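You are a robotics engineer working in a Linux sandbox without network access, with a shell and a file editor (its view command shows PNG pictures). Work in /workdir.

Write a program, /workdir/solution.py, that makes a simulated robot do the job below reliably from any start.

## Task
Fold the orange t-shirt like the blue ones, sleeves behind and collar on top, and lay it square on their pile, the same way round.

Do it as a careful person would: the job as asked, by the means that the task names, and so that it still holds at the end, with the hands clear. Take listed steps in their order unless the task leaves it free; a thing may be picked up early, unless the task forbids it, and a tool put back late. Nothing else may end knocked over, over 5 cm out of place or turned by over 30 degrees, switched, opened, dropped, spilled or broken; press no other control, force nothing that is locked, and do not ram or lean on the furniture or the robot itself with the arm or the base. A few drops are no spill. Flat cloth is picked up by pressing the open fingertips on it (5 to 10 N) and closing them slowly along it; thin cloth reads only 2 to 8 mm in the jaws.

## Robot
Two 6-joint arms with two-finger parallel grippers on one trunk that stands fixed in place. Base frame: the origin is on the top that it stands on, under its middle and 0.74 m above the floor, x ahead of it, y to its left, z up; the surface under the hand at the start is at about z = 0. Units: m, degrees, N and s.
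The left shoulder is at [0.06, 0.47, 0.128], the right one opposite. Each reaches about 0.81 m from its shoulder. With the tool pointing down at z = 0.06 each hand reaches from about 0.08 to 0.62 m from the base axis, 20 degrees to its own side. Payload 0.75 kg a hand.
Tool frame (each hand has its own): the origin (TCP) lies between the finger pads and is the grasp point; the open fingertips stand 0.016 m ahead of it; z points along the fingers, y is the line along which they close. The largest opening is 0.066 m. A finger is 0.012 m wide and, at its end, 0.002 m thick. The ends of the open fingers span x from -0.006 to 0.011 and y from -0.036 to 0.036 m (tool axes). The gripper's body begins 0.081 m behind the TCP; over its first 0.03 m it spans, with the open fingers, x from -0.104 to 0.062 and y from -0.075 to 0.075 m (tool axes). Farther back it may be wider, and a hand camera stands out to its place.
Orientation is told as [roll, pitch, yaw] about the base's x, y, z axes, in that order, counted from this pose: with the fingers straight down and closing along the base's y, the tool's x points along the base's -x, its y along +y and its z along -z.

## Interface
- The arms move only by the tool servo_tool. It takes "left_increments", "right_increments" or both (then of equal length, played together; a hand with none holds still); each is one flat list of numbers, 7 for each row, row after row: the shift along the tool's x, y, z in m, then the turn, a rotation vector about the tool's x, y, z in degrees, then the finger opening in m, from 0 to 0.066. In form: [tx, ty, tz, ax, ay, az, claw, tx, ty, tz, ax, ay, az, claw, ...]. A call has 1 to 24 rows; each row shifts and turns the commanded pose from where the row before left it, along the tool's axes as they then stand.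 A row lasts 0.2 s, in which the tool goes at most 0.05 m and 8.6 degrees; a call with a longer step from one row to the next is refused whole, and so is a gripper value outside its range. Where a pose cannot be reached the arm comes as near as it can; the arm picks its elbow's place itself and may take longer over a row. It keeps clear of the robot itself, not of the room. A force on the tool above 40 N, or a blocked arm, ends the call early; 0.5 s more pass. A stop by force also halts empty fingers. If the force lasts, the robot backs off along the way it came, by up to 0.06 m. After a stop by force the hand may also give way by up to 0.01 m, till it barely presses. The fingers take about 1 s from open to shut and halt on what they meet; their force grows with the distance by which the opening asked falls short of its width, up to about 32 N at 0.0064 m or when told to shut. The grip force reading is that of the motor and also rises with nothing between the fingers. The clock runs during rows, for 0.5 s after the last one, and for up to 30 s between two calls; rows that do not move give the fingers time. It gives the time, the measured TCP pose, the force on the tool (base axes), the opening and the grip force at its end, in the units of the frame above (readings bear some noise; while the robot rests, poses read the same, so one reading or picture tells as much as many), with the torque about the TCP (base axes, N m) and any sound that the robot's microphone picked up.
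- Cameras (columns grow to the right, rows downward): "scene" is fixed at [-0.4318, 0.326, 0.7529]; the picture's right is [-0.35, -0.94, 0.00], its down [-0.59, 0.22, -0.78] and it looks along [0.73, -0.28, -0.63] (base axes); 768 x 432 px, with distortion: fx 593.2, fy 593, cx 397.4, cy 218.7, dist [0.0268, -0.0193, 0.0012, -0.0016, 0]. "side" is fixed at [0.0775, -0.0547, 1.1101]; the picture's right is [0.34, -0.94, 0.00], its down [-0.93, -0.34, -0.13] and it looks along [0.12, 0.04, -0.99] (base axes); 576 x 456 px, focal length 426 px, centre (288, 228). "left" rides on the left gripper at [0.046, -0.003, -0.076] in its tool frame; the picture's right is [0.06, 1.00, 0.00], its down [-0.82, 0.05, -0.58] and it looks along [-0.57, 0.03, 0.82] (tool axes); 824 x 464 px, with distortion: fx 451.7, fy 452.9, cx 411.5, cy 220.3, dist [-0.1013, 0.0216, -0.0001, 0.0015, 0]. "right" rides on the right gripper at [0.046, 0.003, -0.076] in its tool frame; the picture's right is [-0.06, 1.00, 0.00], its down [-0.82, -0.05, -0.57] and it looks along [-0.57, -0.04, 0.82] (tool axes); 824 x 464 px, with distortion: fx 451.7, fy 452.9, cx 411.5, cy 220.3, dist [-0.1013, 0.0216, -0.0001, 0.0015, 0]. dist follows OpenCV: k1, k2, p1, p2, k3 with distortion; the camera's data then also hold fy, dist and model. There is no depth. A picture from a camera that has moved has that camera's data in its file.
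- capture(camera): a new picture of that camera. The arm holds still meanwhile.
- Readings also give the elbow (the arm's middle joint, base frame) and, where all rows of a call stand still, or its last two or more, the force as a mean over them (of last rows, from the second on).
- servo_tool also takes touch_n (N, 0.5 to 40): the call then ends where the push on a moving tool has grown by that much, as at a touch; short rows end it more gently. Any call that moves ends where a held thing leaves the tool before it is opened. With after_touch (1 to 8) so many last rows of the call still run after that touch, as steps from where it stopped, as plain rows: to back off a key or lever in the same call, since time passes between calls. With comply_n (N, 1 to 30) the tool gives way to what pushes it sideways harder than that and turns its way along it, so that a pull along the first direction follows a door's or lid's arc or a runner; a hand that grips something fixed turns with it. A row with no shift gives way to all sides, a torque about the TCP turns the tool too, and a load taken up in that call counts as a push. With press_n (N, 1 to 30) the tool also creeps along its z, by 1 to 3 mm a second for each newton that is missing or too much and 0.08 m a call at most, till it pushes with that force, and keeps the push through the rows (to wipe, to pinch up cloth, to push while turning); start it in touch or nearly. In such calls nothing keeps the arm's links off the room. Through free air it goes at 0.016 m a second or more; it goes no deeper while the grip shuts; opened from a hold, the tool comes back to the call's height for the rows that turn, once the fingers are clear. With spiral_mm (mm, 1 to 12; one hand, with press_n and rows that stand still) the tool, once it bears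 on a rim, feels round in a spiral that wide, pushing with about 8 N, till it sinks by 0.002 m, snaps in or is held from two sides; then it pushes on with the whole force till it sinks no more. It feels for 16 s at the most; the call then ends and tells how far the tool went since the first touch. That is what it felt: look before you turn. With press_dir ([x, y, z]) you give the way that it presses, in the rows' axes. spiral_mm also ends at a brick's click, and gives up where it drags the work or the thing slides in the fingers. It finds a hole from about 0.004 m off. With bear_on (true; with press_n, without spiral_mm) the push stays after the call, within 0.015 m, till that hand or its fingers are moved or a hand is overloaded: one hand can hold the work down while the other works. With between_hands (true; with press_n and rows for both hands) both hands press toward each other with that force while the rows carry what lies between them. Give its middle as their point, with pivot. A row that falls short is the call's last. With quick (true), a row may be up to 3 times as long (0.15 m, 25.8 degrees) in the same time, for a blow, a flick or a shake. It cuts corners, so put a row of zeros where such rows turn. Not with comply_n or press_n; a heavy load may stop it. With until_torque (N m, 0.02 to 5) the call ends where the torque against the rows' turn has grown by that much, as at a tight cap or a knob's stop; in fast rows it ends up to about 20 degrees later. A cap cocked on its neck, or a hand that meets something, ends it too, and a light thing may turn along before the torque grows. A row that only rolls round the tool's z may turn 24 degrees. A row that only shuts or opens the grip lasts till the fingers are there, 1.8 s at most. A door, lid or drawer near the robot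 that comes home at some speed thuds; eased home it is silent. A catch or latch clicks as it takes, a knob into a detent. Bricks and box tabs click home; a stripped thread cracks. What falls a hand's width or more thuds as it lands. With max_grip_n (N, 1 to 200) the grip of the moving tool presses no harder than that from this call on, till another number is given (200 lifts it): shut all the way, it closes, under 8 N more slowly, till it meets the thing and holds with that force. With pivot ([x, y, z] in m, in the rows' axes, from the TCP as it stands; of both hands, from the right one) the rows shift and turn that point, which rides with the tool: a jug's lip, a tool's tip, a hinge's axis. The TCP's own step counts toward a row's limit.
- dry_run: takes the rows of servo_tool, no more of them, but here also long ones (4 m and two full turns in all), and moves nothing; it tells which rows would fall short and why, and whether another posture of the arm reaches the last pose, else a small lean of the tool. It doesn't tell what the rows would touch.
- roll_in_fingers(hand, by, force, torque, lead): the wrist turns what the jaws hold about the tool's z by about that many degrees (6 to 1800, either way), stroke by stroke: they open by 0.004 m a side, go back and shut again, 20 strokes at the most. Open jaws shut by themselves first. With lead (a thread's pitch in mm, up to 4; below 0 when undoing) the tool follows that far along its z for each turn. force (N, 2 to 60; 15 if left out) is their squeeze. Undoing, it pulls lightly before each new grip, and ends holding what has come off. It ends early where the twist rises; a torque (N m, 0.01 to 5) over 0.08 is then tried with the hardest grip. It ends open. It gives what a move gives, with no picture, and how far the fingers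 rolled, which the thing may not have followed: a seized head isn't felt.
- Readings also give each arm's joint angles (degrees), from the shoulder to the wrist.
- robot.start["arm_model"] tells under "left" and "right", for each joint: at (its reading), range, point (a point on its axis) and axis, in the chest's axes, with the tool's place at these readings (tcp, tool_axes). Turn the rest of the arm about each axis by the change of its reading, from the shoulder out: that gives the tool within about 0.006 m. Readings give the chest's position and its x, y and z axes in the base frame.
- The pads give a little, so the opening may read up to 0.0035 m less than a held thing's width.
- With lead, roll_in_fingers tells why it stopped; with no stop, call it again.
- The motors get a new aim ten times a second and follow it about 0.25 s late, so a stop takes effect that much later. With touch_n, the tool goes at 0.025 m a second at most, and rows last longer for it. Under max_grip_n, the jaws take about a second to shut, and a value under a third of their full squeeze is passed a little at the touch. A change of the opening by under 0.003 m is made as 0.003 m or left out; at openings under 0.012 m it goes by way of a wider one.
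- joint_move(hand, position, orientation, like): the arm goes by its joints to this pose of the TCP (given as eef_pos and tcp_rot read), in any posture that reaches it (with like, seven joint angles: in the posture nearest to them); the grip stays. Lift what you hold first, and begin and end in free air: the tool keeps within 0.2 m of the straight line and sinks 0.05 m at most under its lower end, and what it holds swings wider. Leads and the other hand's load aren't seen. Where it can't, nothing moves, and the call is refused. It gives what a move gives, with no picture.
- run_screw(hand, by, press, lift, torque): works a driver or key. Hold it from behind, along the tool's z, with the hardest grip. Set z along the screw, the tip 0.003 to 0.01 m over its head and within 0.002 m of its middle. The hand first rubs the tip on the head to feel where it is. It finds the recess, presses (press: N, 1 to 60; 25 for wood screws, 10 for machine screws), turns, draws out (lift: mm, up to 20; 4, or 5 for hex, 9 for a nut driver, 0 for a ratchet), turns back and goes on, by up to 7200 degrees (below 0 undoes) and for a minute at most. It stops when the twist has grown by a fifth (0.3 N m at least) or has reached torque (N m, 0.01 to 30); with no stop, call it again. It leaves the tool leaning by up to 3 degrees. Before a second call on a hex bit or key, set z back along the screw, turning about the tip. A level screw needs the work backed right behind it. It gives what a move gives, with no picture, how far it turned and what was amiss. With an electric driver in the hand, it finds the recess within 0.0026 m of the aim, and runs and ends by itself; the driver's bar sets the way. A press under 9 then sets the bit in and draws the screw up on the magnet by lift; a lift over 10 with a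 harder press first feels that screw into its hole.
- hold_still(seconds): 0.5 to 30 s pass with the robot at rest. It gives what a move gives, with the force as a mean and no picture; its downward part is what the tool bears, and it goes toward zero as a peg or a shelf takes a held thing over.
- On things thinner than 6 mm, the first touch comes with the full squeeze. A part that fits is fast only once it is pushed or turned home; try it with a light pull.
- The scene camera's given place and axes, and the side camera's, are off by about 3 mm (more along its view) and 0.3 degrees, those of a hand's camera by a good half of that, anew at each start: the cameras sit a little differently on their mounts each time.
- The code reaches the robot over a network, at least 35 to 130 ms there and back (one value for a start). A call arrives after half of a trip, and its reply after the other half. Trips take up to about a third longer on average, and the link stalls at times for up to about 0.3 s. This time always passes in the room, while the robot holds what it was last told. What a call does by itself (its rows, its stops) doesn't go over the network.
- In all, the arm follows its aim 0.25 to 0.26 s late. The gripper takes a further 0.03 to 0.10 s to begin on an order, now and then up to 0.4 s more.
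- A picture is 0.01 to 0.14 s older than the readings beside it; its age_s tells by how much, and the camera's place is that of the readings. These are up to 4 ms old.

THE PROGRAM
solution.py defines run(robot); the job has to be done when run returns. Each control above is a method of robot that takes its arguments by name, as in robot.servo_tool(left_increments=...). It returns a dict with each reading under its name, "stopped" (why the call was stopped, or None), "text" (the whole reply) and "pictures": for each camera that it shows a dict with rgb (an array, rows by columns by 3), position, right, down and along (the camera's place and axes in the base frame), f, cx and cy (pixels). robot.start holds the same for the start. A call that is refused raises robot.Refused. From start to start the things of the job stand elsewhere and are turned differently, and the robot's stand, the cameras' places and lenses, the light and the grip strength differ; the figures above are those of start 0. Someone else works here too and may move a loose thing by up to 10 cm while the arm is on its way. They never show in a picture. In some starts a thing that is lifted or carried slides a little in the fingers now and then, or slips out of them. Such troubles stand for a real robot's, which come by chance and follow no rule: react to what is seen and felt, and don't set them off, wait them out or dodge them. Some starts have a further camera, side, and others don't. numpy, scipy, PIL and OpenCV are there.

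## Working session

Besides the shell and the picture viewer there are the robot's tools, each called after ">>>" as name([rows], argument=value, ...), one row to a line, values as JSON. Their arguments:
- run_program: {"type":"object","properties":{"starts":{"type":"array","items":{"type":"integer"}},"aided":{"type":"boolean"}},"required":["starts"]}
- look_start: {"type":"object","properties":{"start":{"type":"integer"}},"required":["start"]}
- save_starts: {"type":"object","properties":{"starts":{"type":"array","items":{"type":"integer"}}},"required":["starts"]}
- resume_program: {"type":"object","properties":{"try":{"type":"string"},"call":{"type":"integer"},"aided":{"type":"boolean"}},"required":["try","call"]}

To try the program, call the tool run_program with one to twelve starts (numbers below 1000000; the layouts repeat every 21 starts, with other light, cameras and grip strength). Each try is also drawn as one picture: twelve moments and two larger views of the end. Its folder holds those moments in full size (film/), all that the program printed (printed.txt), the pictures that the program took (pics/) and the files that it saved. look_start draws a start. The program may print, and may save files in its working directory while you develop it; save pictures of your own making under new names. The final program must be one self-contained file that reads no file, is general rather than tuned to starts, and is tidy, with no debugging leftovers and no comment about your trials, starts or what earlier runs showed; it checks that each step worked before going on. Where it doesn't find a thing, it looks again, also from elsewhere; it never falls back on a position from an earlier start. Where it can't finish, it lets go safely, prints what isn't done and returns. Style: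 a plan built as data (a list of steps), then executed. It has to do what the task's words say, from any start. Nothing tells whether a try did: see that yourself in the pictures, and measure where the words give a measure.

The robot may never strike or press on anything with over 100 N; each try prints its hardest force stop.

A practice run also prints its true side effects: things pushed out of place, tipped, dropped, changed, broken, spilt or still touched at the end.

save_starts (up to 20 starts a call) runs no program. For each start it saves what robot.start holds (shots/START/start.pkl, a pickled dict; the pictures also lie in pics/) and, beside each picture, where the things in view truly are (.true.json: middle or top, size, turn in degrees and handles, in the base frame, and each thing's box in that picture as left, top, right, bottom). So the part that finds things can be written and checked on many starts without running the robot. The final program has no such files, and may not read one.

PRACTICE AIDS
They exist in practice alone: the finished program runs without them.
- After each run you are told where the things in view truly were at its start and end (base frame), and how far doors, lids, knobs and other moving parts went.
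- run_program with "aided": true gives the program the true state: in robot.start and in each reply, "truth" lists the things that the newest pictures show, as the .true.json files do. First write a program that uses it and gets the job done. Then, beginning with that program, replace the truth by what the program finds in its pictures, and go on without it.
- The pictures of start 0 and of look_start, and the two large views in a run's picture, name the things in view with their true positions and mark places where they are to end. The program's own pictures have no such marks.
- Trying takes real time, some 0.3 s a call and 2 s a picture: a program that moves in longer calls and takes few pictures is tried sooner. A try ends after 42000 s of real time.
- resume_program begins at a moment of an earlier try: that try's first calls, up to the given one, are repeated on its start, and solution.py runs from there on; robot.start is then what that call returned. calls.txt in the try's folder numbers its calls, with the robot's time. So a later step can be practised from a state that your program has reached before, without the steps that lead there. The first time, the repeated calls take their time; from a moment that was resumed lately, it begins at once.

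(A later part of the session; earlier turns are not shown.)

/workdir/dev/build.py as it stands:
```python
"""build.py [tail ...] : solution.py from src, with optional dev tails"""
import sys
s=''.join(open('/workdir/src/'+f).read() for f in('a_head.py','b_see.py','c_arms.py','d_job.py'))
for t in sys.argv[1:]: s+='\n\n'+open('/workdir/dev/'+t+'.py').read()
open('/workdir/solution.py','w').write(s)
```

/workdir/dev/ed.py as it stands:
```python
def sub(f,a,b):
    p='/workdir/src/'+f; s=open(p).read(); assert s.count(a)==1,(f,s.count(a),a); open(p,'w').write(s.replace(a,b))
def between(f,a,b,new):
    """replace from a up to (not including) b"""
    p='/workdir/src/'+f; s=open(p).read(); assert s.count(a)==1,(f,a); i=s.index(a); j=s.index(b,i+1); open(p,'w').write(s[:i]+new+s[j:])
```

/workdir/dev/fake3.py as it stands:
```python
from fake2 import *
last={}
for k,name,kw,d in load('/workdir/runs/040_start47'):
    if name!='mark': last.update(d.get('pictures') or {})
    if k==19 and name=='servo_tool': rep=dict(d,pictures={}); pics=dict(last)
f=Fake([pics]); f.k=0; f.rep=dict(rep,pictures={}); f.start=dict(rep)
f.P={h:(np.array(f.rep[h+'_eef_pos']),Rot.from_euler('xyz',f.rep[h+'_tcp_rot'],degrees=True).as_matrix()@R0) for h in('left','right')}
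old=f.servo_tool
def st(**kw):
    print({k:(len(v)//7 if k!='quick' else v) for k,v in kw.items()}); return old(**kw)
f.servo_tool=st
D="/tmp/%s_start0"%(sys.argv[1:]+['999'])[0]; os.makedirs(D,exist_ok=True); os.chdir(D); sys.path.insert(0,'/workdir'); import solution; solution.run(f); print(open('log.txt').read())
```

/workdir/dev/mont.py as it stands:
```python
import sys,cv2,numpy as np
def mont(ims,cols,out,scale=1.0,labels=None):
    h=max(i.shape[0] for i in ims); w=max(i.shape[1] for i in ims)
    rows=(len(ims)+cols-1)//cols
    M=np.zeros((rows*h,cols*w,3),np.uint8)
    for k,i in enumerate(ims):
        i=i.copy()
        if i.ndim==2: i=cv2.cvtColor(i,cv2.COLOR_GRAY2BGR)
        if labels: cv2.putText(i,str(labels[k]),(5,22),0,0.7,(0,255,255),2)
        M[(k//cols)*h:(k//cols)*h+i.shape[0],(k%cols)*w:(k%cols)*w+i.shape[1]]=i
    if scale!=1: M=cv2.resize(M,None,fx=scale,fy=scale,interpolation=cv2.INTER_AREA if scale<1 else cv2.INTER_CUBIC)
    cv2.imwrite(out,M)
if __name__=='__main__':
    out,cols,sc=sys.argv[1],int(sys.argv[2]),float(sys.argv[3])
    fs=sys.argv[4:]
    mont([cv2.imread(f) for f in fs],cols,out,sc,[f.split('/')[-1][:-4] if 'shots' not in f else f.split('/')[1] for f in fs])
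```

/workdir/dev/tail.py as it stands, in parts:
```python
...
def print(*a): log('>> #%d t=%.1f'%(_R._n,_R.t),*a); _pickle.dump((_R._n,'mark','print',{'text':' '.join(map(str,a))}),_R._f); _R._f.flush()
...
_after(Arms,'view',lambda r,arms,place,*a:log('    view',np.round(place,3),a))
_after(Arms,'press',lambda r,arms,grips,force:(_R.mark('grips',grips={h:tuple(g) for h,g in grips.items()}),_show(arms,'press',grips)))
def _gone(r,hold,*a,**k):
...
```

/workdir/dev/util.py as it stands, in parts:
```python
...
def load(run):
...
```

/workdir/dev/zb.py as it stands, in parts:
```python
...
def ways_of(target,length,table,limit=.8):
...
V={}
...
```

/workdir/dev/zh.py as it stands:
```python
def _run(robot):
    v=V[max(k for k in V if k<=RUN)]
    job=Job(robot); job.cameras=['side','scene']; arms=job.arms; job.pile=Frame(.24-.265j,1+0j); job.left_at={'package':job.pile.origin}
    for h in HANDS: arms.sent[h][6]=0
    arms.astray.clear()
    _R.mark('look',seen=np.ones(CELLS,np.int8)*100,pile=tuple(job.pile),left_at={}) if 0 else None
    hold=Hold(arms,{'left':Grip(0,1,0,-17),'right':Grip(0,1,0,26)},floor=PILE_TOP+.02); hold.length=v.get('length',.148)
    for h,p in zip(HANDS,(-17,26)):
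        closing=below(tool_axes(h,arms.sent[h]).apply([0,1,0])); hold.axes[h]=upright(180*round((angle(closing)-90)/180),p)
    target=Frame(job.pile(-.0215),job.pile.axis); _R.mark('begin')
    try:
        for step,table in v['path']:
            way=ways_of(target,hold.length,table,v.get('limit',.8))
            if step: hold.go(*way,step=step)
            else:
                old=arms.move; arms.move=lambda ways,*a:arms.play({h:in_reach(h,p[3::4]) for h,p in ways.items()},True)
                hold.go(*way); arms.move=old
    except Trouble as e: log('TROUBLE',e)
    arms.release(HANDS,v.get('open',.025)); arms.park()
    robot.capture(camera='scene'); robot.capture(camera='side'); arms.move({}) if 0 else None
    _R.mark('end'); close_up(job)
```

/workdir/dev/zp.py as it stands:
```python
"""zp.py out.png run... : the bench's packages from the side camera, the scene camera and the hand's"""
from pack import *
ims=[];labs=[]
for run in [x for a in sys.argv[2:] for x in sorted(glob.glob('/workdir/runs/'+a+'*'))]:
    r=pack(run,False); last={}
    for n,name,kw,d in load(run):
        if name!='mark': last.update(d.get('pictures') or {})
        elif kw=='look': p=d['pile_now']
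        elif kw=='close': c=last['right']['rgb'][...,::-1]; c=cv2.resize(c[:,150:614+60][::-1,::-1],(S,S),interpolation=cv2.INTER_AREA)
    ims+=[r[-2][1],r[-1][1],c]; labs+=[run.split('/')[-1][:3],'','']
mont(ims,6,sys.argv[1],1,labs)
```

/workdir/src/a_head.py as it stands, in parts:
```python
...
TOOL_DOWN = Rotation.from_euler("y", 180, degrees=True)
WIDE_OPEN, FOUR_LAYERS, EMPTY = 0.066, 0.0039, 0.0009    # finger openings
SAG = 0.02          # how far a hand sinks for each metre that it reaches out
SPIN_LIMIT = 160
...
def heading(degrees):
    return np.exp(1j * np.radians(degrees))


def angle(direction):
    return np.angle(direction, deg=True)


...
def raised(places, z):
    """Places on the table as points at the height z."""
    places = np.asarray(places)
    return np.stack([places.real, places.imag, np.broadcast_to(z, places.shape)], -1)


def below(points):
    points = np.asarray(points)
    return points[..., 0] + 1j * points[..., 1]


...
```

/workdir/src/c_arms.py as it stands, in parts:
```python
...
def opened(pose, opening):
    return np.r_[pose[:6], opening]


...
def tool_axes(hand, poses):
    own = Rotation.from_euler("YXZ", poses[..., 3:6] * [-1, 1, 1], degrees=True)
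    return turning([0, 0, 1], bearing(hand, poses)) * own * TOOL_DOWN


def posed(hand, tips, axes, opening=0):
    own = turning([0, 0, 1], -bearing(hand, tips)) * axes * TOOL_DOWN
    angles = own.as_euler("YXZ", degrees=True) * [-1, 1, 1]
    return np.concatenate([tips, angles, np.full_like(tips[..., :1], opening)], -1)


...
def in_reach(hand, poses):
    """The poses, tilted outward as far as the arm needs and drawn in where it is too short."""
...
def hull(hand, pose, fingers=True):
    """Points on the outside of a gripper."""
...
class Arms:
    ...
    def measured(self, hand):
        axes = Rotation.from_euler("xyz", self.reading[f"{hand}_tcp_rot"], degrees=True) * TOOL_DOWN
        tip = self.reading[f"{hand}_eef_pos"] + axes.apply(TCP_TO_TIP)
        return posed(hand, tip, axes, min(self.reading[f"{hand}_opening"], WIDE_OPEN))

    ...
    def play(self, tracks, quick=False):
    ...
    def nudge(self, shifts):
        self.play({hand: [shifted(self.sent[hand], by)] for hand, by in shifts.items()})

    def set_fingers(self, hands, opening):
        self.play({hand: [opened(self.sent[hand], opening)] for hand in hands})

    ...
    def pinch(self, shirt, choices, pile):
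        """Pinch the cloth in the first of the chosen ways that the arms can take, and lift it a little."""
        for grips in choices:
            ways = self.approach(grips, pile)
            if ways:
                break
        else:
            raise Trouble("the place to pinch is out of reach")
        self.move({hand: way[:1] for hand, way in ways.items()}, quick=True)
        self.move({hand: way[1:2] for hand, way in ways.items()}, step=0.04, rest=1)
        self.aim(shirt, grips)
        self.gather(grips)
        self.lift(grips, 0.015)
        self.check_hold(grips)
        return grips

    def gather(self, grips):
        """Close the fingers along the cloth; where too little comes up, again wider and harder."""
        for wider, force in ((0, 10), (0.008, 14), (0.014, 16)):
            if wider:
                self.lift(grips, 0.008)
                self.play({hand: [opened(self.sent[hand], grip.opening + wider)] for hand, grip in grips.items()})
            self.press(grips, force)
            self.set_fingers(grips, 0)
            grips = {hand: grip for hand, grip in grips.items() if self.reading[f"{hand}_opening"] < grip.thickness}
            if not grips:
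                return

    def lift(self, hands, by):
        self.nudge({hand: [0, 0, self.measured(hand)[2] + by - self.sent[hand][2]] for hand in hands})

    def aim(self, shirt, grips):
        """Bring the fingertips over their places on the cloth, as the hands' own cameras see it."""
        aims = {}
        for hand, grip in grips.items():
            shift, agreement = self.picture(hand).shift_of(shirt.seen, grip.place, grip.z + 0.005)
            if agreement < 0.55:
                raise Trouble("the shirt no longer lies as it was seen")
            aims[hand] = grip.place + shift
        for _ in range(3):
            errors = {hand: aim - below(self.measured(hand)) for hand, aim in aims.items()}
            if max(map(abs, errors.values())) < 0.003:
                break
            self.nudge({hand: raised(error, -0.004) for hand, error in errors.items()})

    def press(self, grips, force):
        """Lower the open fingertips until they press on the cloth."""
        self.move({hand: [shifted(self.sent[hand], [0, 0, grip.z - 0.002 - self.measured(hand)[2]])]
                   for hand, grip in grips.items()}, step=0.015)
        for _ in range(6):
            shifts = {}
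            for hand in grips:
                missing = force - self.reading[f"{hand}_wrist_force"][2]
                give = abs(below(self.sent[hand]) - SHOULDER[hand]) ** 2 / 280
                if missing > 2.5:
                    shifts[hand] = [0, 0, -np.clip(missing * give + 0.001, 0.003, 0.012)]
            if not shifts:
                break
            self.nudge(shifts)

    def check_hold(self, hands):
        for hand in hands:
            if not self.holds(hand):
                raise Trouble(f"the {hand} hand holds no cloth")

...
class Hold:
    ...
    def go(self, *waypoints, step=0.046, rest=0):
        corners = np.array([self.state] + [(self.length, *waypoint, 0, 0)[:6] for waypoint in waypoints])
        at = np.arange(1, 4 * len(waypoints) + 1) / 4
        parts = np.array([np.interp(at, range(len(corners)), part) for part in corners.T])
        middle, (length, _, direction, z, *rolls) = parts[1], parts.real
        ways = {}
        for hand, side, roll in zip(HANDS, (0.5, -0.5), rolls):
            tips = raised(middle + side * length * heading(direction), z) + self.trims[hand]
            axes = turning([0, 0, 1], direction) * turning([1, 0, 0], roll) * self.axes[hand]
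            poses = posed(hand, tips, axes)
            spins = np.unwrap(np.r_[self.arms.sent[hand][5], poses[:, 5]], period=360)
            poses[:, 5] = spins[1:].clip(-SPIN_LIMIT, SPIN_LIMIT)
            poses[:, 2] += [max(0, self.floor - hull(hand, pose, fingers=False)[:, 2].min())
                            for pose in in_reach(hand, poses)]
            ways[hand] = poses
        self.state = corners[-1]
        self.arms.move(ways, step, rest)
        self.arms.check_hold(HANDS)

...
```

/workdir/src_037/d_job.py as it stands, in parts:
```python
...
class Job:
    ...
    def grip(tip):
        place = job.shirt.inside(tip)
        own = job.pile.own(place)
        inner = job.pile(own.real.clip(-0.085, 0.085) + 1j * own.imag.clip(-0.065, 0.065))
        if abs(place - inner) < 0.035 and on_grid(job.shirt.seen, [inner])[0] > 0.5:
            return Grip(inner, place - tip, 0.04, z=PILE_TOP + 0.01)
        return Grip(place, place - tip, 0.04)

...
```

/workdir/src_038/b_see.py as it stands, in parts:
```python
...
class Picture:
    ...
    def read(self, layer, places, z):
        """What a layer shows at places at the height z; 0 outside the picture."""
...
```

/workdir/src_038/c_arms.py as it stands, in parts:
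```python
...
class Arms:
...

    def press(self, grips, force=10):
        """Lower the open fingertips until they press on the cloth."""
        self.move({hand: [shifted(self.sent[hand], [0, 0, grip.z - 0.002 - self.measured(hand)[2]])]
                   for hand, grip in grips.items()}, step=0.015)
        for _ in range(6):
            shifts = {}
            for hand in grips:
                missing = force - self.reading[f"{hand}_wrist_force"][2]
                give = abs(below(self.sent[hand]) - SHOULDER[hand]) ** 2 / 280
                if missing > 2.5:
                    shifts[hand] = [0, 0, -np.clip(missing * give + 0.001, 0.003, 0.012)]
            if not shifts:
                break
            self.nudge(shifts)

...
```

```bash
cd /workdir; python3 - <<'E'
s=open('dev/zh.py').read()
a=s.index("        for step,table in v['path']:"); b=s.index("    except Trouble")
s=s[:a]+'''        old=arms.move
        for step,table in v['path']:
            way=ways_of(target,hold.length,[r[:6] for r in table],v.get('limit',.8)); least=np.array([(r+(-90,))[6] for r in table])
            def move(ways,*a):
                ways={h:p[3::4].copy() for h,p in ways.items()}; ways['left'][:,3]=np.maximum(ways['left'][:,3],least)
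                if step: old(ways,step)
                else: arms.play({h:in_reach(h,p) for h,p in ways.items()},True)
            arms.move=move; hold.go(*way); arms.move=old
'''+s[b:]
open('dev/zh.py','w').write(s)
E
cat > dev/zv.py <<'E'
END=[(0.008,.04,.04,.06,-35,-5),(0.008,.07,.08,.022,-45,-10)]
V[0]=dict(path=[(.046,[(.018,.16,.16,.33,0,0,80)]),(0,[(.018,.09,.09,.31,0,0,85),(.018,-.03,-.03,.24,0,0),(.018,-.03,-.03,.15,0,0),(.012,0,0,.11,0,0)]),(.025,END)])
E
python3 dev/build.py tail zb zh zv; python3 dev/fake3.py | head -20
```

```text
{'left_increments': 2, 'right_increments': 2, 'quick': False}
{'left_increments': 4, 'right_increments': 4, 'quick': True}
{'left_increments': 7, 'right_increments': 7, 'quick': False}
{'left_increments': 1, 'right_increments': 1, 'quick': False}
{'left_increments': 4, 'right_increments': 4, 'quick': False}
{'left_increments': 11, 'right_increments': 11, 'quick': True}
{'right_increments': 16, 'quick': True}
#0 t=221.7 real=0 begin top 0.386 open 0.12
  !! #1 servo_tool: 
    hold #1 t=222.6 left [ 0.31  -0.105  0.372] [ 80. -16.  66.] err [0. 0. 0.] F [0, 0, 0] op 0.003 30
    hold #1 t=222.6 right [ 0.163 -0.105  0.372] [  8. -25. -73.] err [0. 0. 0.] F [0, 0, 0] op 0.003 30
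#2 t=222.6 real=0 hang top 0.386 open 0.12
  !! #3 servo_tool: 
    hold #3 t=223.9 left [ 0.304 -0.265  0.152] [ 72. -16.  71.] err [-0. -0.  0.] F [0, 0, 0] op 0.003 30
    hold #3 t=223.9 right [ 0.156 -0.265  0.152] [ 12. -23. -62.] err [-0. -0.  0.] F [0, 0, 0] op 0.003 30
#4 t=223.9 real=0 hang top 0.386 open 0.12
  !! #5 servo_tool: 
    hold #5 t=225.8 left [ 0.3   -0.195  0.064] [ 41. -20.  65.] err [-0. -0.  0.] F [0, 0, 0] op 0.003 30
    hold #5 t=225.8 right [ 0.153 -0.185  0.064] [ -3. -28. -74.] err [-0. -0. -0.] F [0, 0, 0] op 0.003 30
#6 t=225.8 real=0 hang top 0.386 open 0.12
```

>>> resume_program(try="040_start47", call=159, aided=true)

```text
start 47: the program ran to its end; ended at 238 s after 13 calls; force stops 0; side effects: none; picture: runs/041_start47/film.png
truly, at the start (base frame, m): orange t-shirt middle [0.237, 0.173, 0.028], its own corners (two of the hem, then the upper outer ends) [[0.193, 0.146, 0.002], [0.218, 0.202, 0.002], [0.182, 0.226, 0.01], [0.246, 0.104, 0.001]], the middle of its top edge [0.298, 0.187, 0.016], 20% lying open; folded blue t-shirt middle [0.24, -0.265, 0.031], turned -90.0 degrees; folded blue t-shirt middle [0.239, -0.263, 0.01], turned -92.0 degrees; shallow washing basket middle [0.48, 0.65, 0.03], turned -90.0 degrees
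truly, at the end (base frame, m): orange t-shirt middle [0.264, -0.247, 0.059], its own corners (two of the hem, then the upper outer ends) [[0.323, -0.264, 0.064], [0.374, -0.282, 0.041], [0.344, -0.302, 0.042], [0.254, -0.258, 0.047]], the middle of its top edge [0.361, -0.242, 0.049], 25% lying open; folded blue t-shirt middle [0.24, -0.265, 0.031], turned -90.0 degrees; folded blue t-shirt middle [0.239, -0.263, 0.01], turned -92.0 degrees; shallow washing basket middle [0.48, 0.65, 0.03], turned -90.0 degrees
```

```bash
cd /workdir; cut -c1-170 runs/041_start47/log.txt; cd dev; python3 zq.py /workdir/view/b.png 041
```

```text
#0 t=221.7 real=411 begin top 0.386 open 0.12
    hold #1 t=223.1 left [ 0.306 -0.112  0.376] [ 80. -16.  65.] err [-5. -7.  4.] F [5.6, -12.9, 3.9] op 0.0044 32.7
    hold #1 t=223.1 right [ 0.162 -0.109  0.381] [  7. -25. -73.] err [-1. -4.  9.] F [2.9, -6.2, -4.5] op 0.0042 33.1
#2 t=223.1 real=432 hang top 0.399 open 0.13
    hold #3 t=225.6 left [ 0.302 -0.274  0.15 ] [ 71. -17.  71.] err [-2. -9. -2.] F [7.7, -17.3, -5.6] op 0.0044 33.2
    hold #3 t=225.6 right [ 0.154 -0.267  0.161] [ 12. -23. -63.] err [-2. -2.  9.] F [4.0, 0.8, 4.2] op 0.0042 33.3
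#4 t=225.6 real=493 hang top 0.18 open 0.16
    hold #5 t=228.0 left [ 0.299 -0.202  0.076] [ 41. -20.  65.] err [-2. -7. 12.] F [3.0, -10.3, 1.8] op 0.0042 33.2
    hold #5 t=228.0 right [ 0.15  -0.188  0.072] [ -3. -28. -74.] err [-3. -3.  8.] F [2.1, -8.5, 0.2] op 0.0042 32.5
#6 t=228.0 real=530 hang top 0.099 open 0.21
#11 t=233.4 real=584 end top 0.096 open 0.25
    view (0.24-0.265j) (0.3,)
#13 t=237.5 real=588 close top 0.096 open 0.25
041 top 0.096 open 0.25 neck [121.  23.] b [[111, 111, 110, 107, 105], [-61, -63, -69, -42, 38]] a [[113, 118, 135, 139, 140], [-89, -77, -65, -55, 114]]
```

View /workdir/view/b.png

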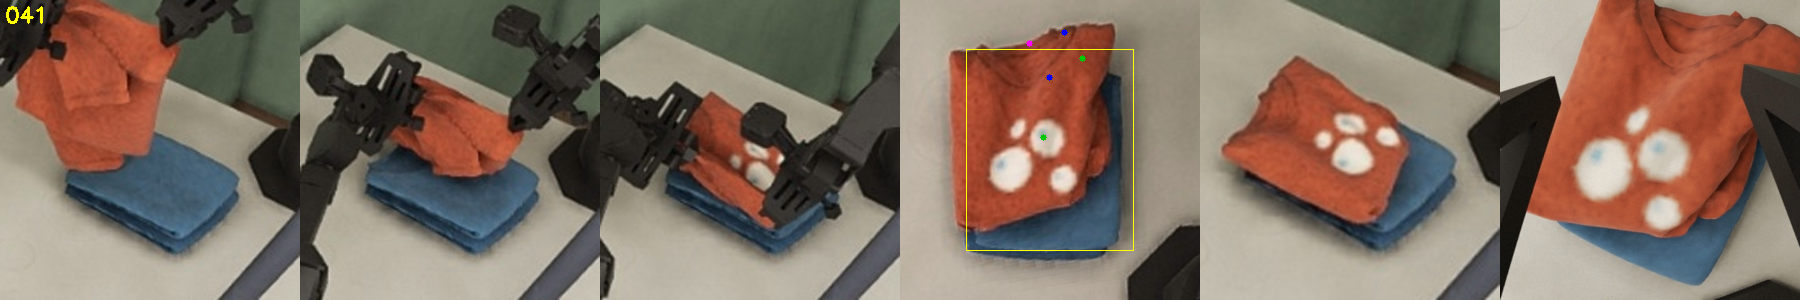

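```bash
cd /workdir; cat > /tmp/e.py <<'E'
import sys; sys.path.insert(0,'/workdir/dev')
from ed import *
sub('c_arms.py','''            poses = posed(hand, tips, axes)
            spins = np.unwrap(np.r_[self.arms.sent[hand][5], poses[:, 5]], period=360)
            poses[:, 5] = spins[1:].clip(-SPIN_LIMIT, SPIN_LIMIT)
            poses[:, 2] += [max(0, self.floor - hull(hand, pose, fingers=False)[:, 2].min())
                            for pose in in_reach(hand, poses)]
''','''            poses = in_reach(hand, posed(hand, tips, axes))
            wanted, tilted = (below(tool.inv().apply(raised(heading(direction), 0)))
                              for tool in (axes, tool_axes(hand, poses)))
            spins = np.r_[self.arms.sent[hand][5], poses[:, 5] + angle(wanted / tilted)]
            poses[:, 5] = np.unwrap(spins, period=360)[1:].clip(-SPIN_LIMIT, SPIN_LIMIT)
            poses[:, 2] += [max(0, self.floor - hull(hand, pose, fingers=False)[:, 2].min()) for pose in poses]
''')
E
python3 /tmp/e.py
cat > dev/zv.py <<'E'
END=[(0.003,.035,.035,.06,-35,-5),(0.003,.06,.07,.022,-45,-10)]
V[42]=dict(path=[(.046,[(.005,.03,.03,.315,0,0)]),(.025,[(.005,-.03,-.03,.26,0,0),(.005,-.03,-.05,.19,0,0),(.005,-.03,-.05,.15,0,0),(.005,0,0,.11,0,0)]),(.025,END)])
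V[43]=dict(path=[(.046,[(.005,0,0,.32,0,0)]),(.025,[(.005,-.03,-.03,.28,0,0),(.005,-.03,-.03,.17,0,0),(.005,-.01,-.01,.13,0,0)]),(.025,END)])
E
python3 dev/build.py tail zb zh zv; python3 dev/fake3.py 042 | grep hold
```

```text
    hold #1 t=223.2 left [ 0.297 -0.235  0.357] [ 92. -16.  91.] err [0. 0. 0.] F [0, 0, 0] op 0.003 30
    hold #1 t=223.2 right [ 0.149 -0.235  0.357] [ 10. -24. -67.] err [0. 0. 0.] F [0, 0, 0] op 0.003 30
    hold #3 t=226.3 left [ 0.297 -0.265  0.152] [ 71. -16.  84.] err [0. 0. 0.] F [0, 0, 0] op 0.003 30
    hold #3 t=226.3 right [ 0.149 -0.265  0.152] [ 11. -24. -64.] err [-0.  0.  0.] F [0, 0, 0] op 0.003 30
    hold #5 t=228.0 left [ 0.295 -0.205  0.064] [ 43. -19.  73.] err [0. 0. 0.] F [0, 0, 0] op 0.003 30
    hold #5 t=228.0 right [ 0.148 -0.195  0.064] [ -3. -28. -75.] err [-0.  0. -0.] F [0, 0, 0] op 0.003 30
```

>>> resume_program(try="040_start47", call=159, aided=true)

```text
start 47: the program ran to its end; ended at 239 s after 13 calls; force stops 0; side effects: none; picture: runs/042_start47/film.png
truly, at the start (base frame, m): orange t-shirt middle [0.237, 0.173, 0.028], its own corners (two of the hem, then the upper outer ends) [[0.193, 0.146, 0.002], [0.218, 0.202, 0.002], [0.182, 0.226, 0.01], [0.246, 0.104, 0.001]], the middle of its top edge [0.298, 0.187, 0.016], 20% lying open; folded blue t-shirt middle [0.24, -0.265, 0.031], turned -90.0 degrees; folded blue t-shirt middle [0.239, -0.263, 0.01], turned -92.0 degrees; shallow washing basket middle [0.48, 0.65, 0.03], turned -90.0 degrees
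truly, at the end (base frame, m): orange t-shirt middle [0.255, -0.259, 0.059], its own corners (two of the hem, then the upper outer ends) [[0.319, -0.272, 0.049], [0.358, -0.284, 0.042], [0.329, -0.292, 0.042], [0.245, -0.264, 0.049]], the middle of its top edge [0.354, -0.242, 0.055], 28% lying open; folded blue t-shirt middle [0.24, -0.265, 0.031], turned -90.0 degrees; folded blue t-shirt middle [0.239, -0.263, 0.01], turned -92.0 degrees; shallow washing basket middle [0.48, 0.65, 0.03], turned -90.0 degrees
```

>>> resume_program(try="040_start47", call=159, aided=true)

```text
start 47: the program ran to its end; ended at 239 s after 13 calls; force stops 0; side effects: none; picture: runs/043_start47/film.png
truly, at the start (base frame, m): orange t-shirt middle [0.237, 0.173, 0.028], its own corners (two of the hem, then the upper outer ends) [[0.193, 0.146, 0.002], [0.218, 0.202, 0.002], [0.182, 0.226, 0.01], [0.246, 0.104, 0.001]], the middle of its top edge [0.298, 0.187, 0.016], 20% lying open; folded blue t-shirt middle [0.24, -0.265, 0.031], turned -90.0 degrees; folded blue t-shirt middle [0.239, -0.263, 0.01], turned -92.0 degrees; shallow washing basket middle [0.48, 0.65, 0.03], turned -90.0 degrees
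truly, at the end (base frame, m): orange t-shirt middle [0.254, -0.258, 0.063], its own corners (two of the hem, then the upper outer ends) [[0.317, -0.264, 0.061], [0.359, -0.279, 0.046], [0.324, -0.294, 0.042], [0.247, -0.247, 0.043]], the middle of its top edge [0.353, -0.261, 0.068], 24% lying open; folded blue t-shirt middle [0.24, -0.265, 0.031], turned -90.0 degrees; folded blue t-shirt middle [0.239, -0.263, 0.01], turned -92.0 degrees; shallow washing basket middle [0.48, 0.65, 0.03], turned -90.0 degrees
```

```bash
cd /workdir; grep -hE 'hold|!!|TROU' runs/04[23]_start47/log.txt | cut -c1-130; cd dev; python3 zq.py /workdir/view/b.png 042 043
```

```text
    hold #1 t=223.4 left [ 0.295 -0.237  0.367] [ 91. -17.  90.] err [-2. -2. 10.] F [-9.6, 14.9, -0.7] op 0.0044 32.7
    hold #1 t=223.4 right [ 0.149 -0.237  0.365] [ 10. -24. -67.] err [-0. -2.  8.] F [3.6, 5.2, 7.5] op 0.0042 33.1
    hold #3 t=226.9 left [ 0.294 -0.272  0.146] [ 70. -16.  84.] err [-3. -7. -6.] F [2.7, -8.9, -5.7] op 0.0042 33.2
    hold #3 t=226.9 right [ 0.146 -0.27   0.156] [ 11. -24. -64.] err [-3. -5.  4.] F [2.8, -6.0, -3.5] op 0.0042 33.3
    hold #5 t=228.9 left [ 0.293 -0.211  0.078] [ 43. -19.  73.] err [-2. -6. 14.] F [-9.5, 14.9, 0.2] op 0.0042 33.2
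    hold #5 t=228.9 right [ 0.145 -0.199  0.072] [ -3. -28. -74.] err [-3. -4.  8.] F [1.6, -8.1, 0.7] op 0.0042 32.5
    hold #1 t=223.8 left [ 0.293 -0.259  0.374] [108. -17.  94.] err [-1. -3. 12.] F [-6.0, 14.0, 2.5] op 0.0044 32.7
    hold #1 t=223.8 right [ 0.148 -0.266  0.37 ] [ 11. -24. -65.] err [-1. -1.  8.] F [3.7, 4.7, 6.7] op 0.0042 33.1
    hold #3 t=227.0 left [ 0.292 -0.283  0.168] [ 78. -17.  86.] err [-5. -8. -4.] F [0.9, -6.2, -5.7] op 0.0042 33.2
    hold #3 t=227.0 right [ 0.146 -0.276  0.182] [ 12. -23. -63.] err [-4. -1. 10.] F [1.9, 0.7, 4.3] op 0.0042 33.3
    hold #5 t=229.2 left [ 0.295 -0.211  0.08 ] [ 43. -19.  73.] err [-1. -6. 16.] F [-1.3, -2.0, 2.3] op 0.0042 33.2
    hold #5 t=229.2 right [ 0.145 -0.198  0.073] [ -3. -28. -74.] err [-3. -3.  9.] F [2.3, -8.2, 0.2] op 0.0042 32.5
042 top 0.091 open 0.28 neck [114.  23.] b [[105, 102, 101, 101, 94], [-99, -98, -92, -72, -16]] a [[114, 115, 121, 129, 135], [-93, -92, -87, -65, -42]]
043 top 0.101 open 0.24 neck [113.   4.] b [[88, 89, 92, 93, 89], [-89, -88, -76, -55, -10]] a [[111, 111, 121, 122, 130], [-95, -92, -88, -60, -29]]
```

View /workdir/view/b.png

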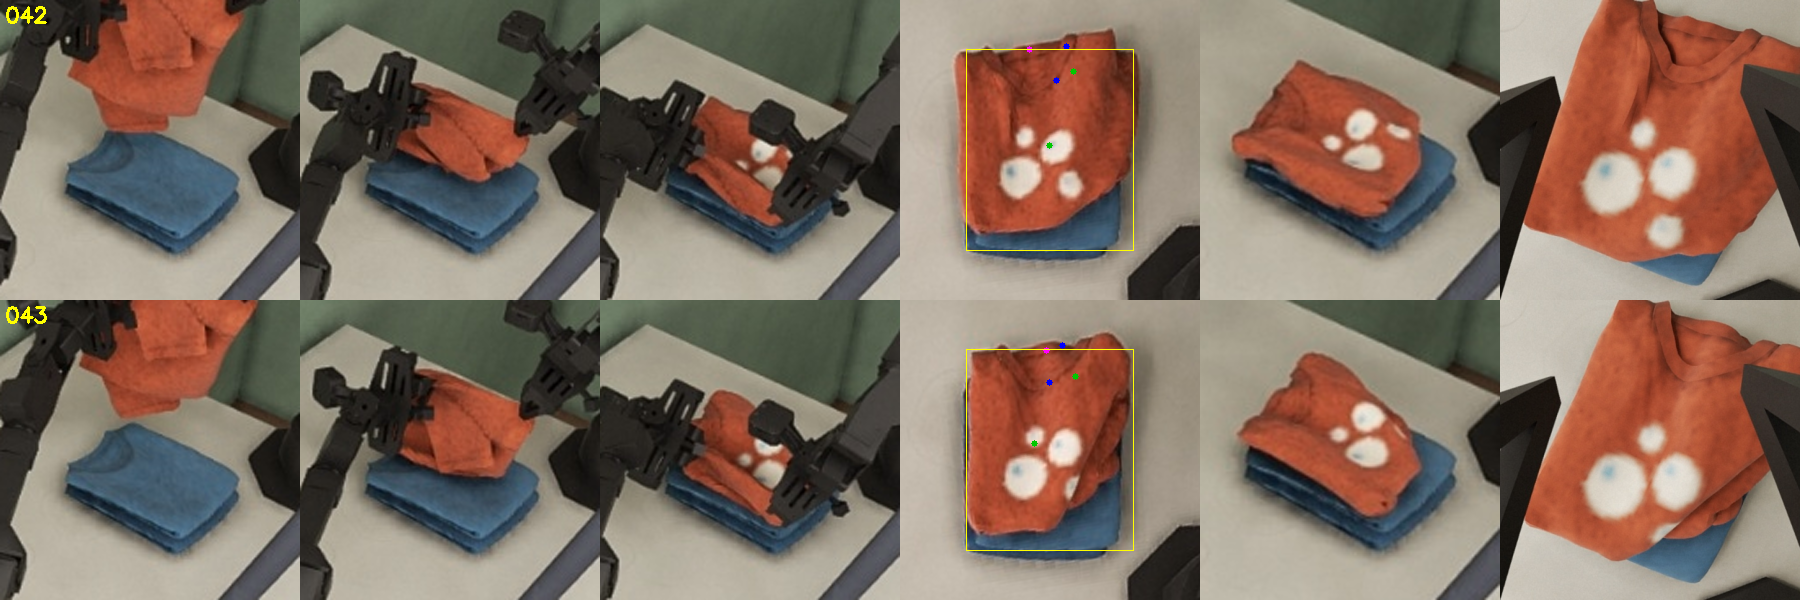

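```bash
cd /workdir; cat > dev/zhang.py <<'E'
"""zhang.py run-glob...: the corners at each hang of the last step, from the right hand, along the held line"""
import sys,glob; sys.path.insert(0,'/workdir/dev')
from util import *
from scipy.spatial.transform import Rotation as Rot
R0=np.diag([-1.,1,-1])
for run in [x for a in sys.argv[1:] for x in sorted(glob.glob('/workdir/runs/'+a+'*'))]:
    z=False
    for n,name,kw,d in load(run):
        if name in('servo_tool','start') and 'left_eef_pos' in d: rd=d
        if name=='mark' and (kw=='begin' or kw=='print' and d['text'].startswith('lay it on')): z=True
        if name=='mark' and kw=='hang' and z and d['truth_now']:
            z=False; T={h:np.array(rd[h+'_eef_pos'])+Rot.from_euler('xyz',rd[h+'_tcp_rot'],degrees=True).as_matrix()@R0@[.0025,0,.016] for h in('left','right')}
            u=T['left']-T['right']; u[2]=0; u/=np.linalg.norm(u); A=np.array([u,[-u[1],u[0],0],[0,0,1]]); f=lambda p:'(%4d %4d %4d)'%tuple(np.round(1000*A@(np.array(p)-T['right'])))
            t=d['truth_now']; c=t['own_corners']; H=sorted(c[:2],key=lambda p:p[2]); S=sorted(c[2:],key=lambda p:p[2])
            print('%-12s'%run.split('/')[-1],'left',f(T['left']),'hemR',f(H[0]),'slvR',f(S[0]),'neck',f(t['neck']),'hemL',f(H[1]),'mid',f(t['centre']))
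E
python3 dev/zhang.py 038 04
```

```text
038_start34  left ( 144    0    0) hemR ( 198   37 -208) slvR ( 142  -22 -298) neck ( 187    7  -41) hemL ( 184   24  -40) mid (  89    1  -97)
038_start36  left ( 140    0   -4) hemR ( 163   20 -235) slvR ( 133  -47 -305) neck ( 196    1  -60) hemL ( 177   18  -38) mid (  86  -10 -103)
038_start37  left ( 158    0    4) hemR (  28    9 -287) slvR ( 104   15 -323) neck ( 212  -21  -85) hemL (  41   45 -140) mid (  57    2 -118)
038_start38  left ( 147    0    4) hemR ( 187   17 -230) slvR ( 131  -16 -306) neck ( 200   -8  -54) hemL ( 193    3  -55) mid (  91   -6 -103)
038_start39  left ( 143    0    1) hemR ( 175   16 -232) slvR ( 137  -26 -309) neck ( 202    0  -58) hemL ( 173    6  -46) mid (  88   -4 -104)
038_start40  left ( 144    0   -4) hemR ( 110   57 -244) slvR (  92  -12 -320) neck ( 185   -8  -81) hemL ( 165   -1  -59) mid (  67   -8 -115)
038_start47  left ( 153    0    3) hemR (  18   27 -319) slvR ( 165  -39 -309) neck ( 217    9  -57) hemL ( -36  -19 -198) mid (  68   -3 -134)
040_start47  left ( 148    0   -1) hemR ( 218    6 -187) slvR ( 170  -27 -287) neck ( 207   -9  -33) hemL ( 183    1  -67) mid ( 105   -9  -89)
041_start47  left ( 144    0   -6) hemR ( 213   -7 -192) slvR ( 163  -43 -288) neck ( 206   -8  -35) hemL ( 180    0  -73) mid ( 103  -12  -91)
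042_start47  left ( 146    0    2) hemR ( 218    6 -182) slvR ( 178  -30 -278) neck ( 207  -21  -28) hemL ( 182    2  -65) mid ( 108  -11  -85)
043_start47  left ( 146    0    5) hemR ( 218    3 -179) slvR ( 178  -37 -273) neck ( 206  -27  -24) hemL ( 182   -3  -65) mid ( 109  -15  -84)
```

```bash
cd /workdir; cat > /tmp/e.py <<'E'
import sys; sys.path.insert(0,'/workdir/dev')
from ed import *
sub('c_arms.py','''                self.lift(grips, 0.008)
''','')
E
python3 /tmp/e.py
cat > dev/zv.py <<'E'
def P(a,lead=0,end=.06):
    return dict(over=(a,.03,.03,.315,0,0),path=[(.025,[(a,-.03,-.03,.26,0,0),(a,-.03,-.03-lead,.19,0,0),(a,-.03,-.03-lead,.15,0,0),(a,0,0,.11,0,0),(0.003,.035,.035,.06,-35,-5),(0.003,end,end+.01,.022,-45,-10)])])
V[44]=dict(P(.01,.02),W=.105,wl=.05,wr=.052)
V[45]=dict(P(.01,.02),W=.1)
E
python3 dev/build.py tail zb zv
```

```text
(no output)
```

>>> resume_program(try="038_start47", call=140, aided=true)

```text
start 47: the program ran to its end; ended at 240 s after 28 calls; force stops 0; side effects: none; picture: runs/044_start47/film.png
truly, at the start (base frame, m): orange t-shirt middle [0.237, 0.173, 0.028], its own corners (two of the hem, then the upper outer ends) [[0.193, 0.146, 0.002], [0.218, 0.202, 0.002], [0.182, 0.226, 0.01], [0.246, 0.104, 0.001]], the middle of its top edge [0.298, 0.187, 0.016], 20% lying open; folded blue t-shirt middle [0.24, -0.265, 0.031], turned -90.0 degrees; folded blue t-shirt middle [0.239, -0.263, 0.01], turned -92.0 degrees; shallow washing basket middle [0.48, 0.65, 0.03], turned -90.0 degrees
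truly, at the end (base frame, m): orange t-shirt middle [0.244, -0.261, 0.061], its own corners (two of the hem, then the upper outer ends) [[0.316, -0.264, 0.061], [0.342, -0.279, 0.043], [0.294, -0.276, 0.042], [0.231, -0.249, 0.046]], the middle of its top edge [0.345, -0.268, 0.074], 24% lying open; folded blue t-shirt middle [0.24, -0.265, 0.031], turned -90.0 degrees; folded blue t-shirt middle [0.239, -0.263, 0.01], turned -92.0 degrees; shallow washing basket middle [0.48, 0.65, 0.03], turned -90.0 degrees
```

>>> resume_program(try="038_start47", call=140, aided=true)

```text
start 47: the program ran to its end; ended at 251 s after 30 calls; force stops 0; side effects: none; picture: runs/045_start47/film.png
truly, at the start (base frame, m): orange t-shirt middle [0.237, 0.173, 0.028], its own corners (two of the hem, then the upper outer ends) [[0.193, 0.146, 0.002], [0.218, 0.202, 0.002], [0.182, 0.226, 0.01], [0.246, 0.104, 0.001]], the middle of its top edge [0.298, 0.187, 0.016], 20% lying open; folded blue t-shirt middle [0.24, -0.265, 0.031], turned -90.0 degrees; folded blue t-shirt middle [0.239, -0.263, 0.01], turned -92.0 degrees; shallow washing basket middle [0.48, 0.65, 0.03], turned -90.0 degrees
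truly, at the end (base frame, m): orange t-shirt middle [0.197, -0.273, 0.055], its own corners (two of the hem, then the upper outer ends) [[0.165, -0.299, 0.048], [0.134, -0.236, 0.042], [0.246, -0.253, 0.043], [0.243, -0.285, 0.051]], the middle of its top edge [0.302, -0.254, 0.044], 29% lying open; folded blue t-shirt middle [0.24, -0.265, 0.031], turned -90.0 degrees; folded blue t-shirt middle [0.239, -0.263, 0.01], turned -92.0 degrees; shallow washing basket middle [0.48, 0.65, 0.03], turned -90.0 degrees
```

```bash
cd /workdir; grep -hE 'press|!!|TROU' runs/04[45]_start47/log.txt | cut -c1-130; cd dev; python3 zp.py /workdir/view/b.png 044 045; python3 zlog.py '04[45]*'; python3 zhang.py 044 045
```

```text
    press #12 t=209.5 left [0.255 0.271 0.005] [ -0. -17.  87.] err [ 2. -1. 12.] F [-3.4, 5.2, 23.3] op 0.0491 0.7
    press #12 t=209.5 right [0.144 0.187 0.009] [ 26. -20. -35.] err [ 2.  1. 17.] F [-0.1, 5.1, 9.9] op 0.0513 0.1
    press #15 t=217.6 right [0.149 0.189 0.008] [ 27. -20. -35.] err [ 7.  4. 26.] F [0.2, 11.2, 14.2] op 0.0592 0.0
    press #11 t=208.0 left [0.26  0.266 0.005] [ -0. -17.  87.] err [ 4. -1. 12.] F [-2.2, 3.2, 23.5] op 0.0392 2.2
    press #11 t=208.0 right [0.15  0.181 0.009] [ 26. -20. -35.] err [ 2.  1. 14.] F [1.1, 7.6, 9.3] op 0.0477 0.2
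    press #14 t=216.1 right [0.155 0.182 0.009] [ 27. -20. -34.] err [ 8.  3. 24.] F [0.7, 3.0, 13.1] op 0.0552 0.0
47 #26 ('top', 0.096, 'open', 0.24) b [[93, 90, 87, 86, 85], [-70, -84, -86, -95, -38]] a [[101, 107, 106, 137, 80], [-101, -103, -93, -81, -62]] box (96, -95) (137, -104)
47 #28 ('top', 0.093, 'open', 0.29) b [[90, 87, 85, 85, 82], [-36, -70, -82, -96, -103]] a [[98, 105, 102, 81, 40], [-118, -142, -156, -156, -148]] box (94, -104) (105, -156)
044_start47 2 pile ( 240 -265) 0 est err (  -2   -1) 0.6
   #13   l (  15  533) z   5 op 4.6 g33.0  r ( -99  452) z   7 op 3.7 g11.4
   #17   l (   6  541) z  16 op 4.4 g32.9  r ( -99  443) z   8 op 5.3 g22.0
   #18   l (  58   24) z 351 op 4.2 g33.1  r ( -91   32) z 357 op 4.8 g20.1
   #20   l (  56   61) z  66 op 4.2 g32.9  r ( -99   61) z  65 op 4.6 g19.9
   end: centre (   4    4) neck ( 105   -3) corners ['(  76    1)', '( 102  -14)', '(  54  -11)', '(  -9   16)'] top 0.096
045_start47 2 pile ( 240 -265) 0 est err (  -2   -1) 0.6
   #12   l (  21  528) z   5 op 6.2 g 9.1  r ( -94  447) z   7 op 3.7 g10.8
   #16   l (   9  537) z  17 op 3.3 g32.4  r ( -92  437) z  10 op 6.8 g15.4
   #17   l (  59   25) z 352 op 3.3 g33.1  r ( -89   33) z 357 op 6.4 g13.9
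   #19   l (  54   63) z  66 op 3.3 g33.2  r ( -99   61) z  64 op 6.2 g13.6
   end: centre ( -43   -8) neck (  62   11) corners ['( -75  -34)', '(-106   29)', '(   6   12)', '(   3  -20)'] top 0.093
044_start47  left ( 149    0   -6) hemR ( 188   10 -223) slvR ( 128  -33 -312) neck ( 205  -18  -69) hemL ( 181   -7  -61) mid (  96   -9 -102)
045_start47  left ( 149    0   -5) hemR (   2   51 -284) slvR (  91  -10 -313) neck ( 192    7  -83) hemL (  20    3 -189) mid (  52    0 -120)
```

View /workdir/view/b.png

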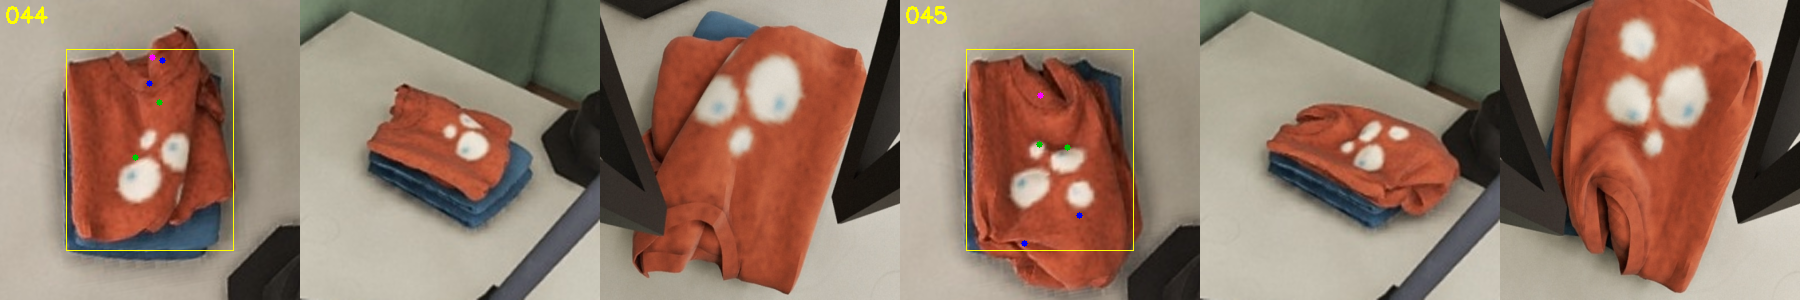

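```bash
cd /workdir; cat > /tmp/e.py <<'E'
import sys; sys.path.insert(0,'/workdir/dev')
from ed import *
between('c_arms.py','''        self.gather(grips)
''','''    def aim(self''','''        self.gather(grips)
        self.check_hold(grips)
        return grips

    def gather(self, grips):
        """Close the fingers along the cloth and lift it; where too little comes up, once more and wider."""
        for wider in (0, 0.008):
            self.press(grips)
            if wider:
                self.play({hand: [opened(self.sent[hand], grip.opening + wider)] for hand, grip in grips.items()})
            self.set_fingers(grips, 0)
            self.nudge({hand: [0, 0, self.measured(hand)[2] + 0.015 - self.sent[hand][2]] for hand in grips})
            grips = {hand: grip for hand, grip in grips.items() if self.reading[f"{hand}_opening"] < grip.thickness}
            if not grips:
                return

''')
sub('c_arms.py','def press(self, grips, force):','def press(self, grips, force=10):')
sub('a_head.py','0.066, 0.0039, 0.0009','0.066, 0.0037, 0.0009')
E
python3 /tmp/e.py; sed -i "s/lambda r,arms,grips,force:/lambda r,arms,grips:/" dev/tail.py
cat > dev/zv.py <<'E'
END=[(0.003,.035,.035,.06,-35,-5),(0.003,.063,.073,.022,-45,-10)]
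V[46]=dict(path=[(.025,[(0,-.03,-.015,.265,0,0),(0,-.03,-.085,.19,0,0),(0,-.03,-.09,.16,0,0),(0,-.02,-.05,.135,0,0)]),(.025,[(0,.005,0,.105,0,0)]+END)])
V[47]=dict(path=[(.025,[(0,-.03,.0,.265,0,0),(0,-.03,-.07,.2,0,0),(0,-.03,-.09,.13,0,0),(0,-.03,-.07,.09,0,0)]),(.025,[(0,0,-.01,.07,-15,0),(0.003,.04,.04,.04,-35,-5),END[1]])])
E
python3 dev/build.py tail zb zh zv; python3 dev/fake3.py 046 | grep -E 'hold|Error'
```

```text
    hold #1 t=225.2 left [ 0.292 -0.285  0.177] [ 91. -17.  90.] err [0. 0. 0.] F [0, 0, 0] op 0.003 30
    hold #1 t=225.2 right [ 0.148 -0.315  0.177] [ 18. -19. -46.] err [-0. -0.  0.] F [0, 0, 0] op 0.003 30
    hold #3 t=227.5 left [ 0.295 -0.202  0.064] [ 42. -19.  73.] err [0. 0. 0.] F [0, 0, 0] op 0.003 30
    hold #3 t=227.5 right [ 0.148 -0.192  0.064] [ -3. -28. -75.] err [-0. -0. -0.] F [0, 0, 0] op 0.003 30
```

>>> resume_program(try="044_start47", call=158, aided=true)

```text
start 47: the program crashed; ended at 231 s after 3 calls; force stops 0; side effects: none; picture: runs/046_start47/film.png
truly, at the start (base frame, m): orange t-shirt middle [0.237, 0.173, 0.028], its own corners (two of the hem, then the upper outer ends) [[0.193, 0.146, 0.002], [0.218, 0.202, 0.002], [0.182, 0.226, 0.01], [0.246, 0.104, 0.001]], the middle of its top edge [0.298, 0.187, 0.016], 20% lying open; folded blue t-shirt middle [0.24, -0.265, 0.031], turned -90.0 degrees; folded blue t-shirt middle [0.239, -0.263, 0.01], turned -92.0 degrees; shallow washing basket middle [0.48, 0.65, 0.03], turned -90.0 degrees
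truly, at the end (base frame, m): orange t-shirt middle [0.257, -0.273, 0.07], its own corners (two of the hem, then the upper outer ends) [[0.314, -0.21, 0.054], [0.341, -0.238, 0.045], [0.34, -0.275, 0.043], [0.256, -0.204, 0.043]], the middle of its top edge [0.339, -0.242, 0.09], 17% lying open; folded blue t-shirt middle [0.24, -0.265, 0.031], turned -90.0 degrees; folded blue t-shirt middle [0.239, -0.263, 0.01], turned -92.0 degrees
Traceback (most recent call last):
  File "<string>", line 66, in run
  File "solution.py", line 1221, in _run
    arms.release(HANDS,v.get('open',.025)); arms.park()
    ~~~~~~~~~~~~^^^^^^^^^^^^^^^^^^^^^^^^^^
  File "solution.py", line 660, in release
    self.move(ways, step=0.035)
    ~~~~~~~~~^^^^^^^^^^^^^^^^^^
TypeError: _run.<locals>.move() got an unexpected keyword argument 'step'
```

>>> resume_program(try="044_start47", call=158, aided=true)

```text
start 47: the program crashed; ended at 231 s after 3 calls; force stops 0; side effects: none; picture: runs/047_start47/film.png
truly, at the start (base frame, m): orange t-shirt middle [0.237, 0.173, 0.028], its own corners (two of the hem, then the upper outer ends) [[0.193, 0.146, 0.002], [0.218, 0.202, 0.002], [0.182, 0.226, 0.01], [0.246, 0.104, 0.001]], the middle of its top edge [0.298, 0.187, 0.016], 20% lying open; folded blue t-shirt middle [0.24, -0.265, 0.031], turned -90.0 degrees; folded blue t-shirt middle [0.239, -0.263, 0.01], turned -92.0 degrees; shallow washing basket middle [0.48, 0.65, 0.03], turned -90.0 degrees
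truly, at the end (base frame, m): orange t-shirt middle [0.249, -0.266, 0.068], its own corners (two of the hem, then the upper outer ends) [[0.323, -0.224, 0.046], [0.326, -0.237, 0.043], [0.312, -0.291, 0.042], [0.269, -0.197, 0.043]], the middle of its top edge [0.336, -0.253, 0.073], 17% lying open; folded blue t-shirt middle [0.24, -0.265, 0.031], turned -90.0 degrees; folded blue t-shirt middle [0.239, -0.263, 0.01], turned -92.0 degrees
Traceback (most recent call last):
  File "<string>", line 66, in run
  File "solution.py", line 1221, in _run
    arms.release(HANDS,v.get('open',.025)); arms.park()
    ~~~~~~~~~~~~^^^^^^^^^^^^^^^^^^^^^^^^^^
  File "solution.py", line 660, in release
    self.move(ways, step=0.035)
    ~~~~~~~~~^^^^^^^^^^^^^^^^^^
TypeError: _run.<locals>.move() got an unexpected keyword argument 'step'
```

```bash
cd /workdir; grep -hE 'hold|!!|TROU' runs/04[67]_start47/log.txt | cut -c1-130; cd dev; python3 zq.py /workdir/view/b.png 046 047
```

```text
  !! #1 servo_tool: left hand out of reach, approached as far as the arm can: row 13 (row 13: joint 4, 6 at its end (1 is at the s
  !! #2 servo_tool: left hand out of reach, approached as far as the arm can: row 2 (row 2: joint 4, 6 at its end (1 is at the sho
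TROUBLE a place was out of reach
  !! #1 servo_tool: left hand out of reach, approached as far as the arm can: row 13 (row 13: joint 4, 6 at its end (1 is at the s
  !! #2 servo_tool: left hand out of reach, approached as far as the arm can: row 1 (row 1: joint 4, 6 at its end (1 is at the sho
TROUBLE a place was out of reachTraceback (most recent call last):
  File "/workdir/dev/zq.py", line 15, in <module>
    hang=([hang[0]*0]*3+hang)[-3:]; ims+=hang+row; labs+=[lab]+['']*5
           ~~~~^^^
IndexError: list index out of range
```

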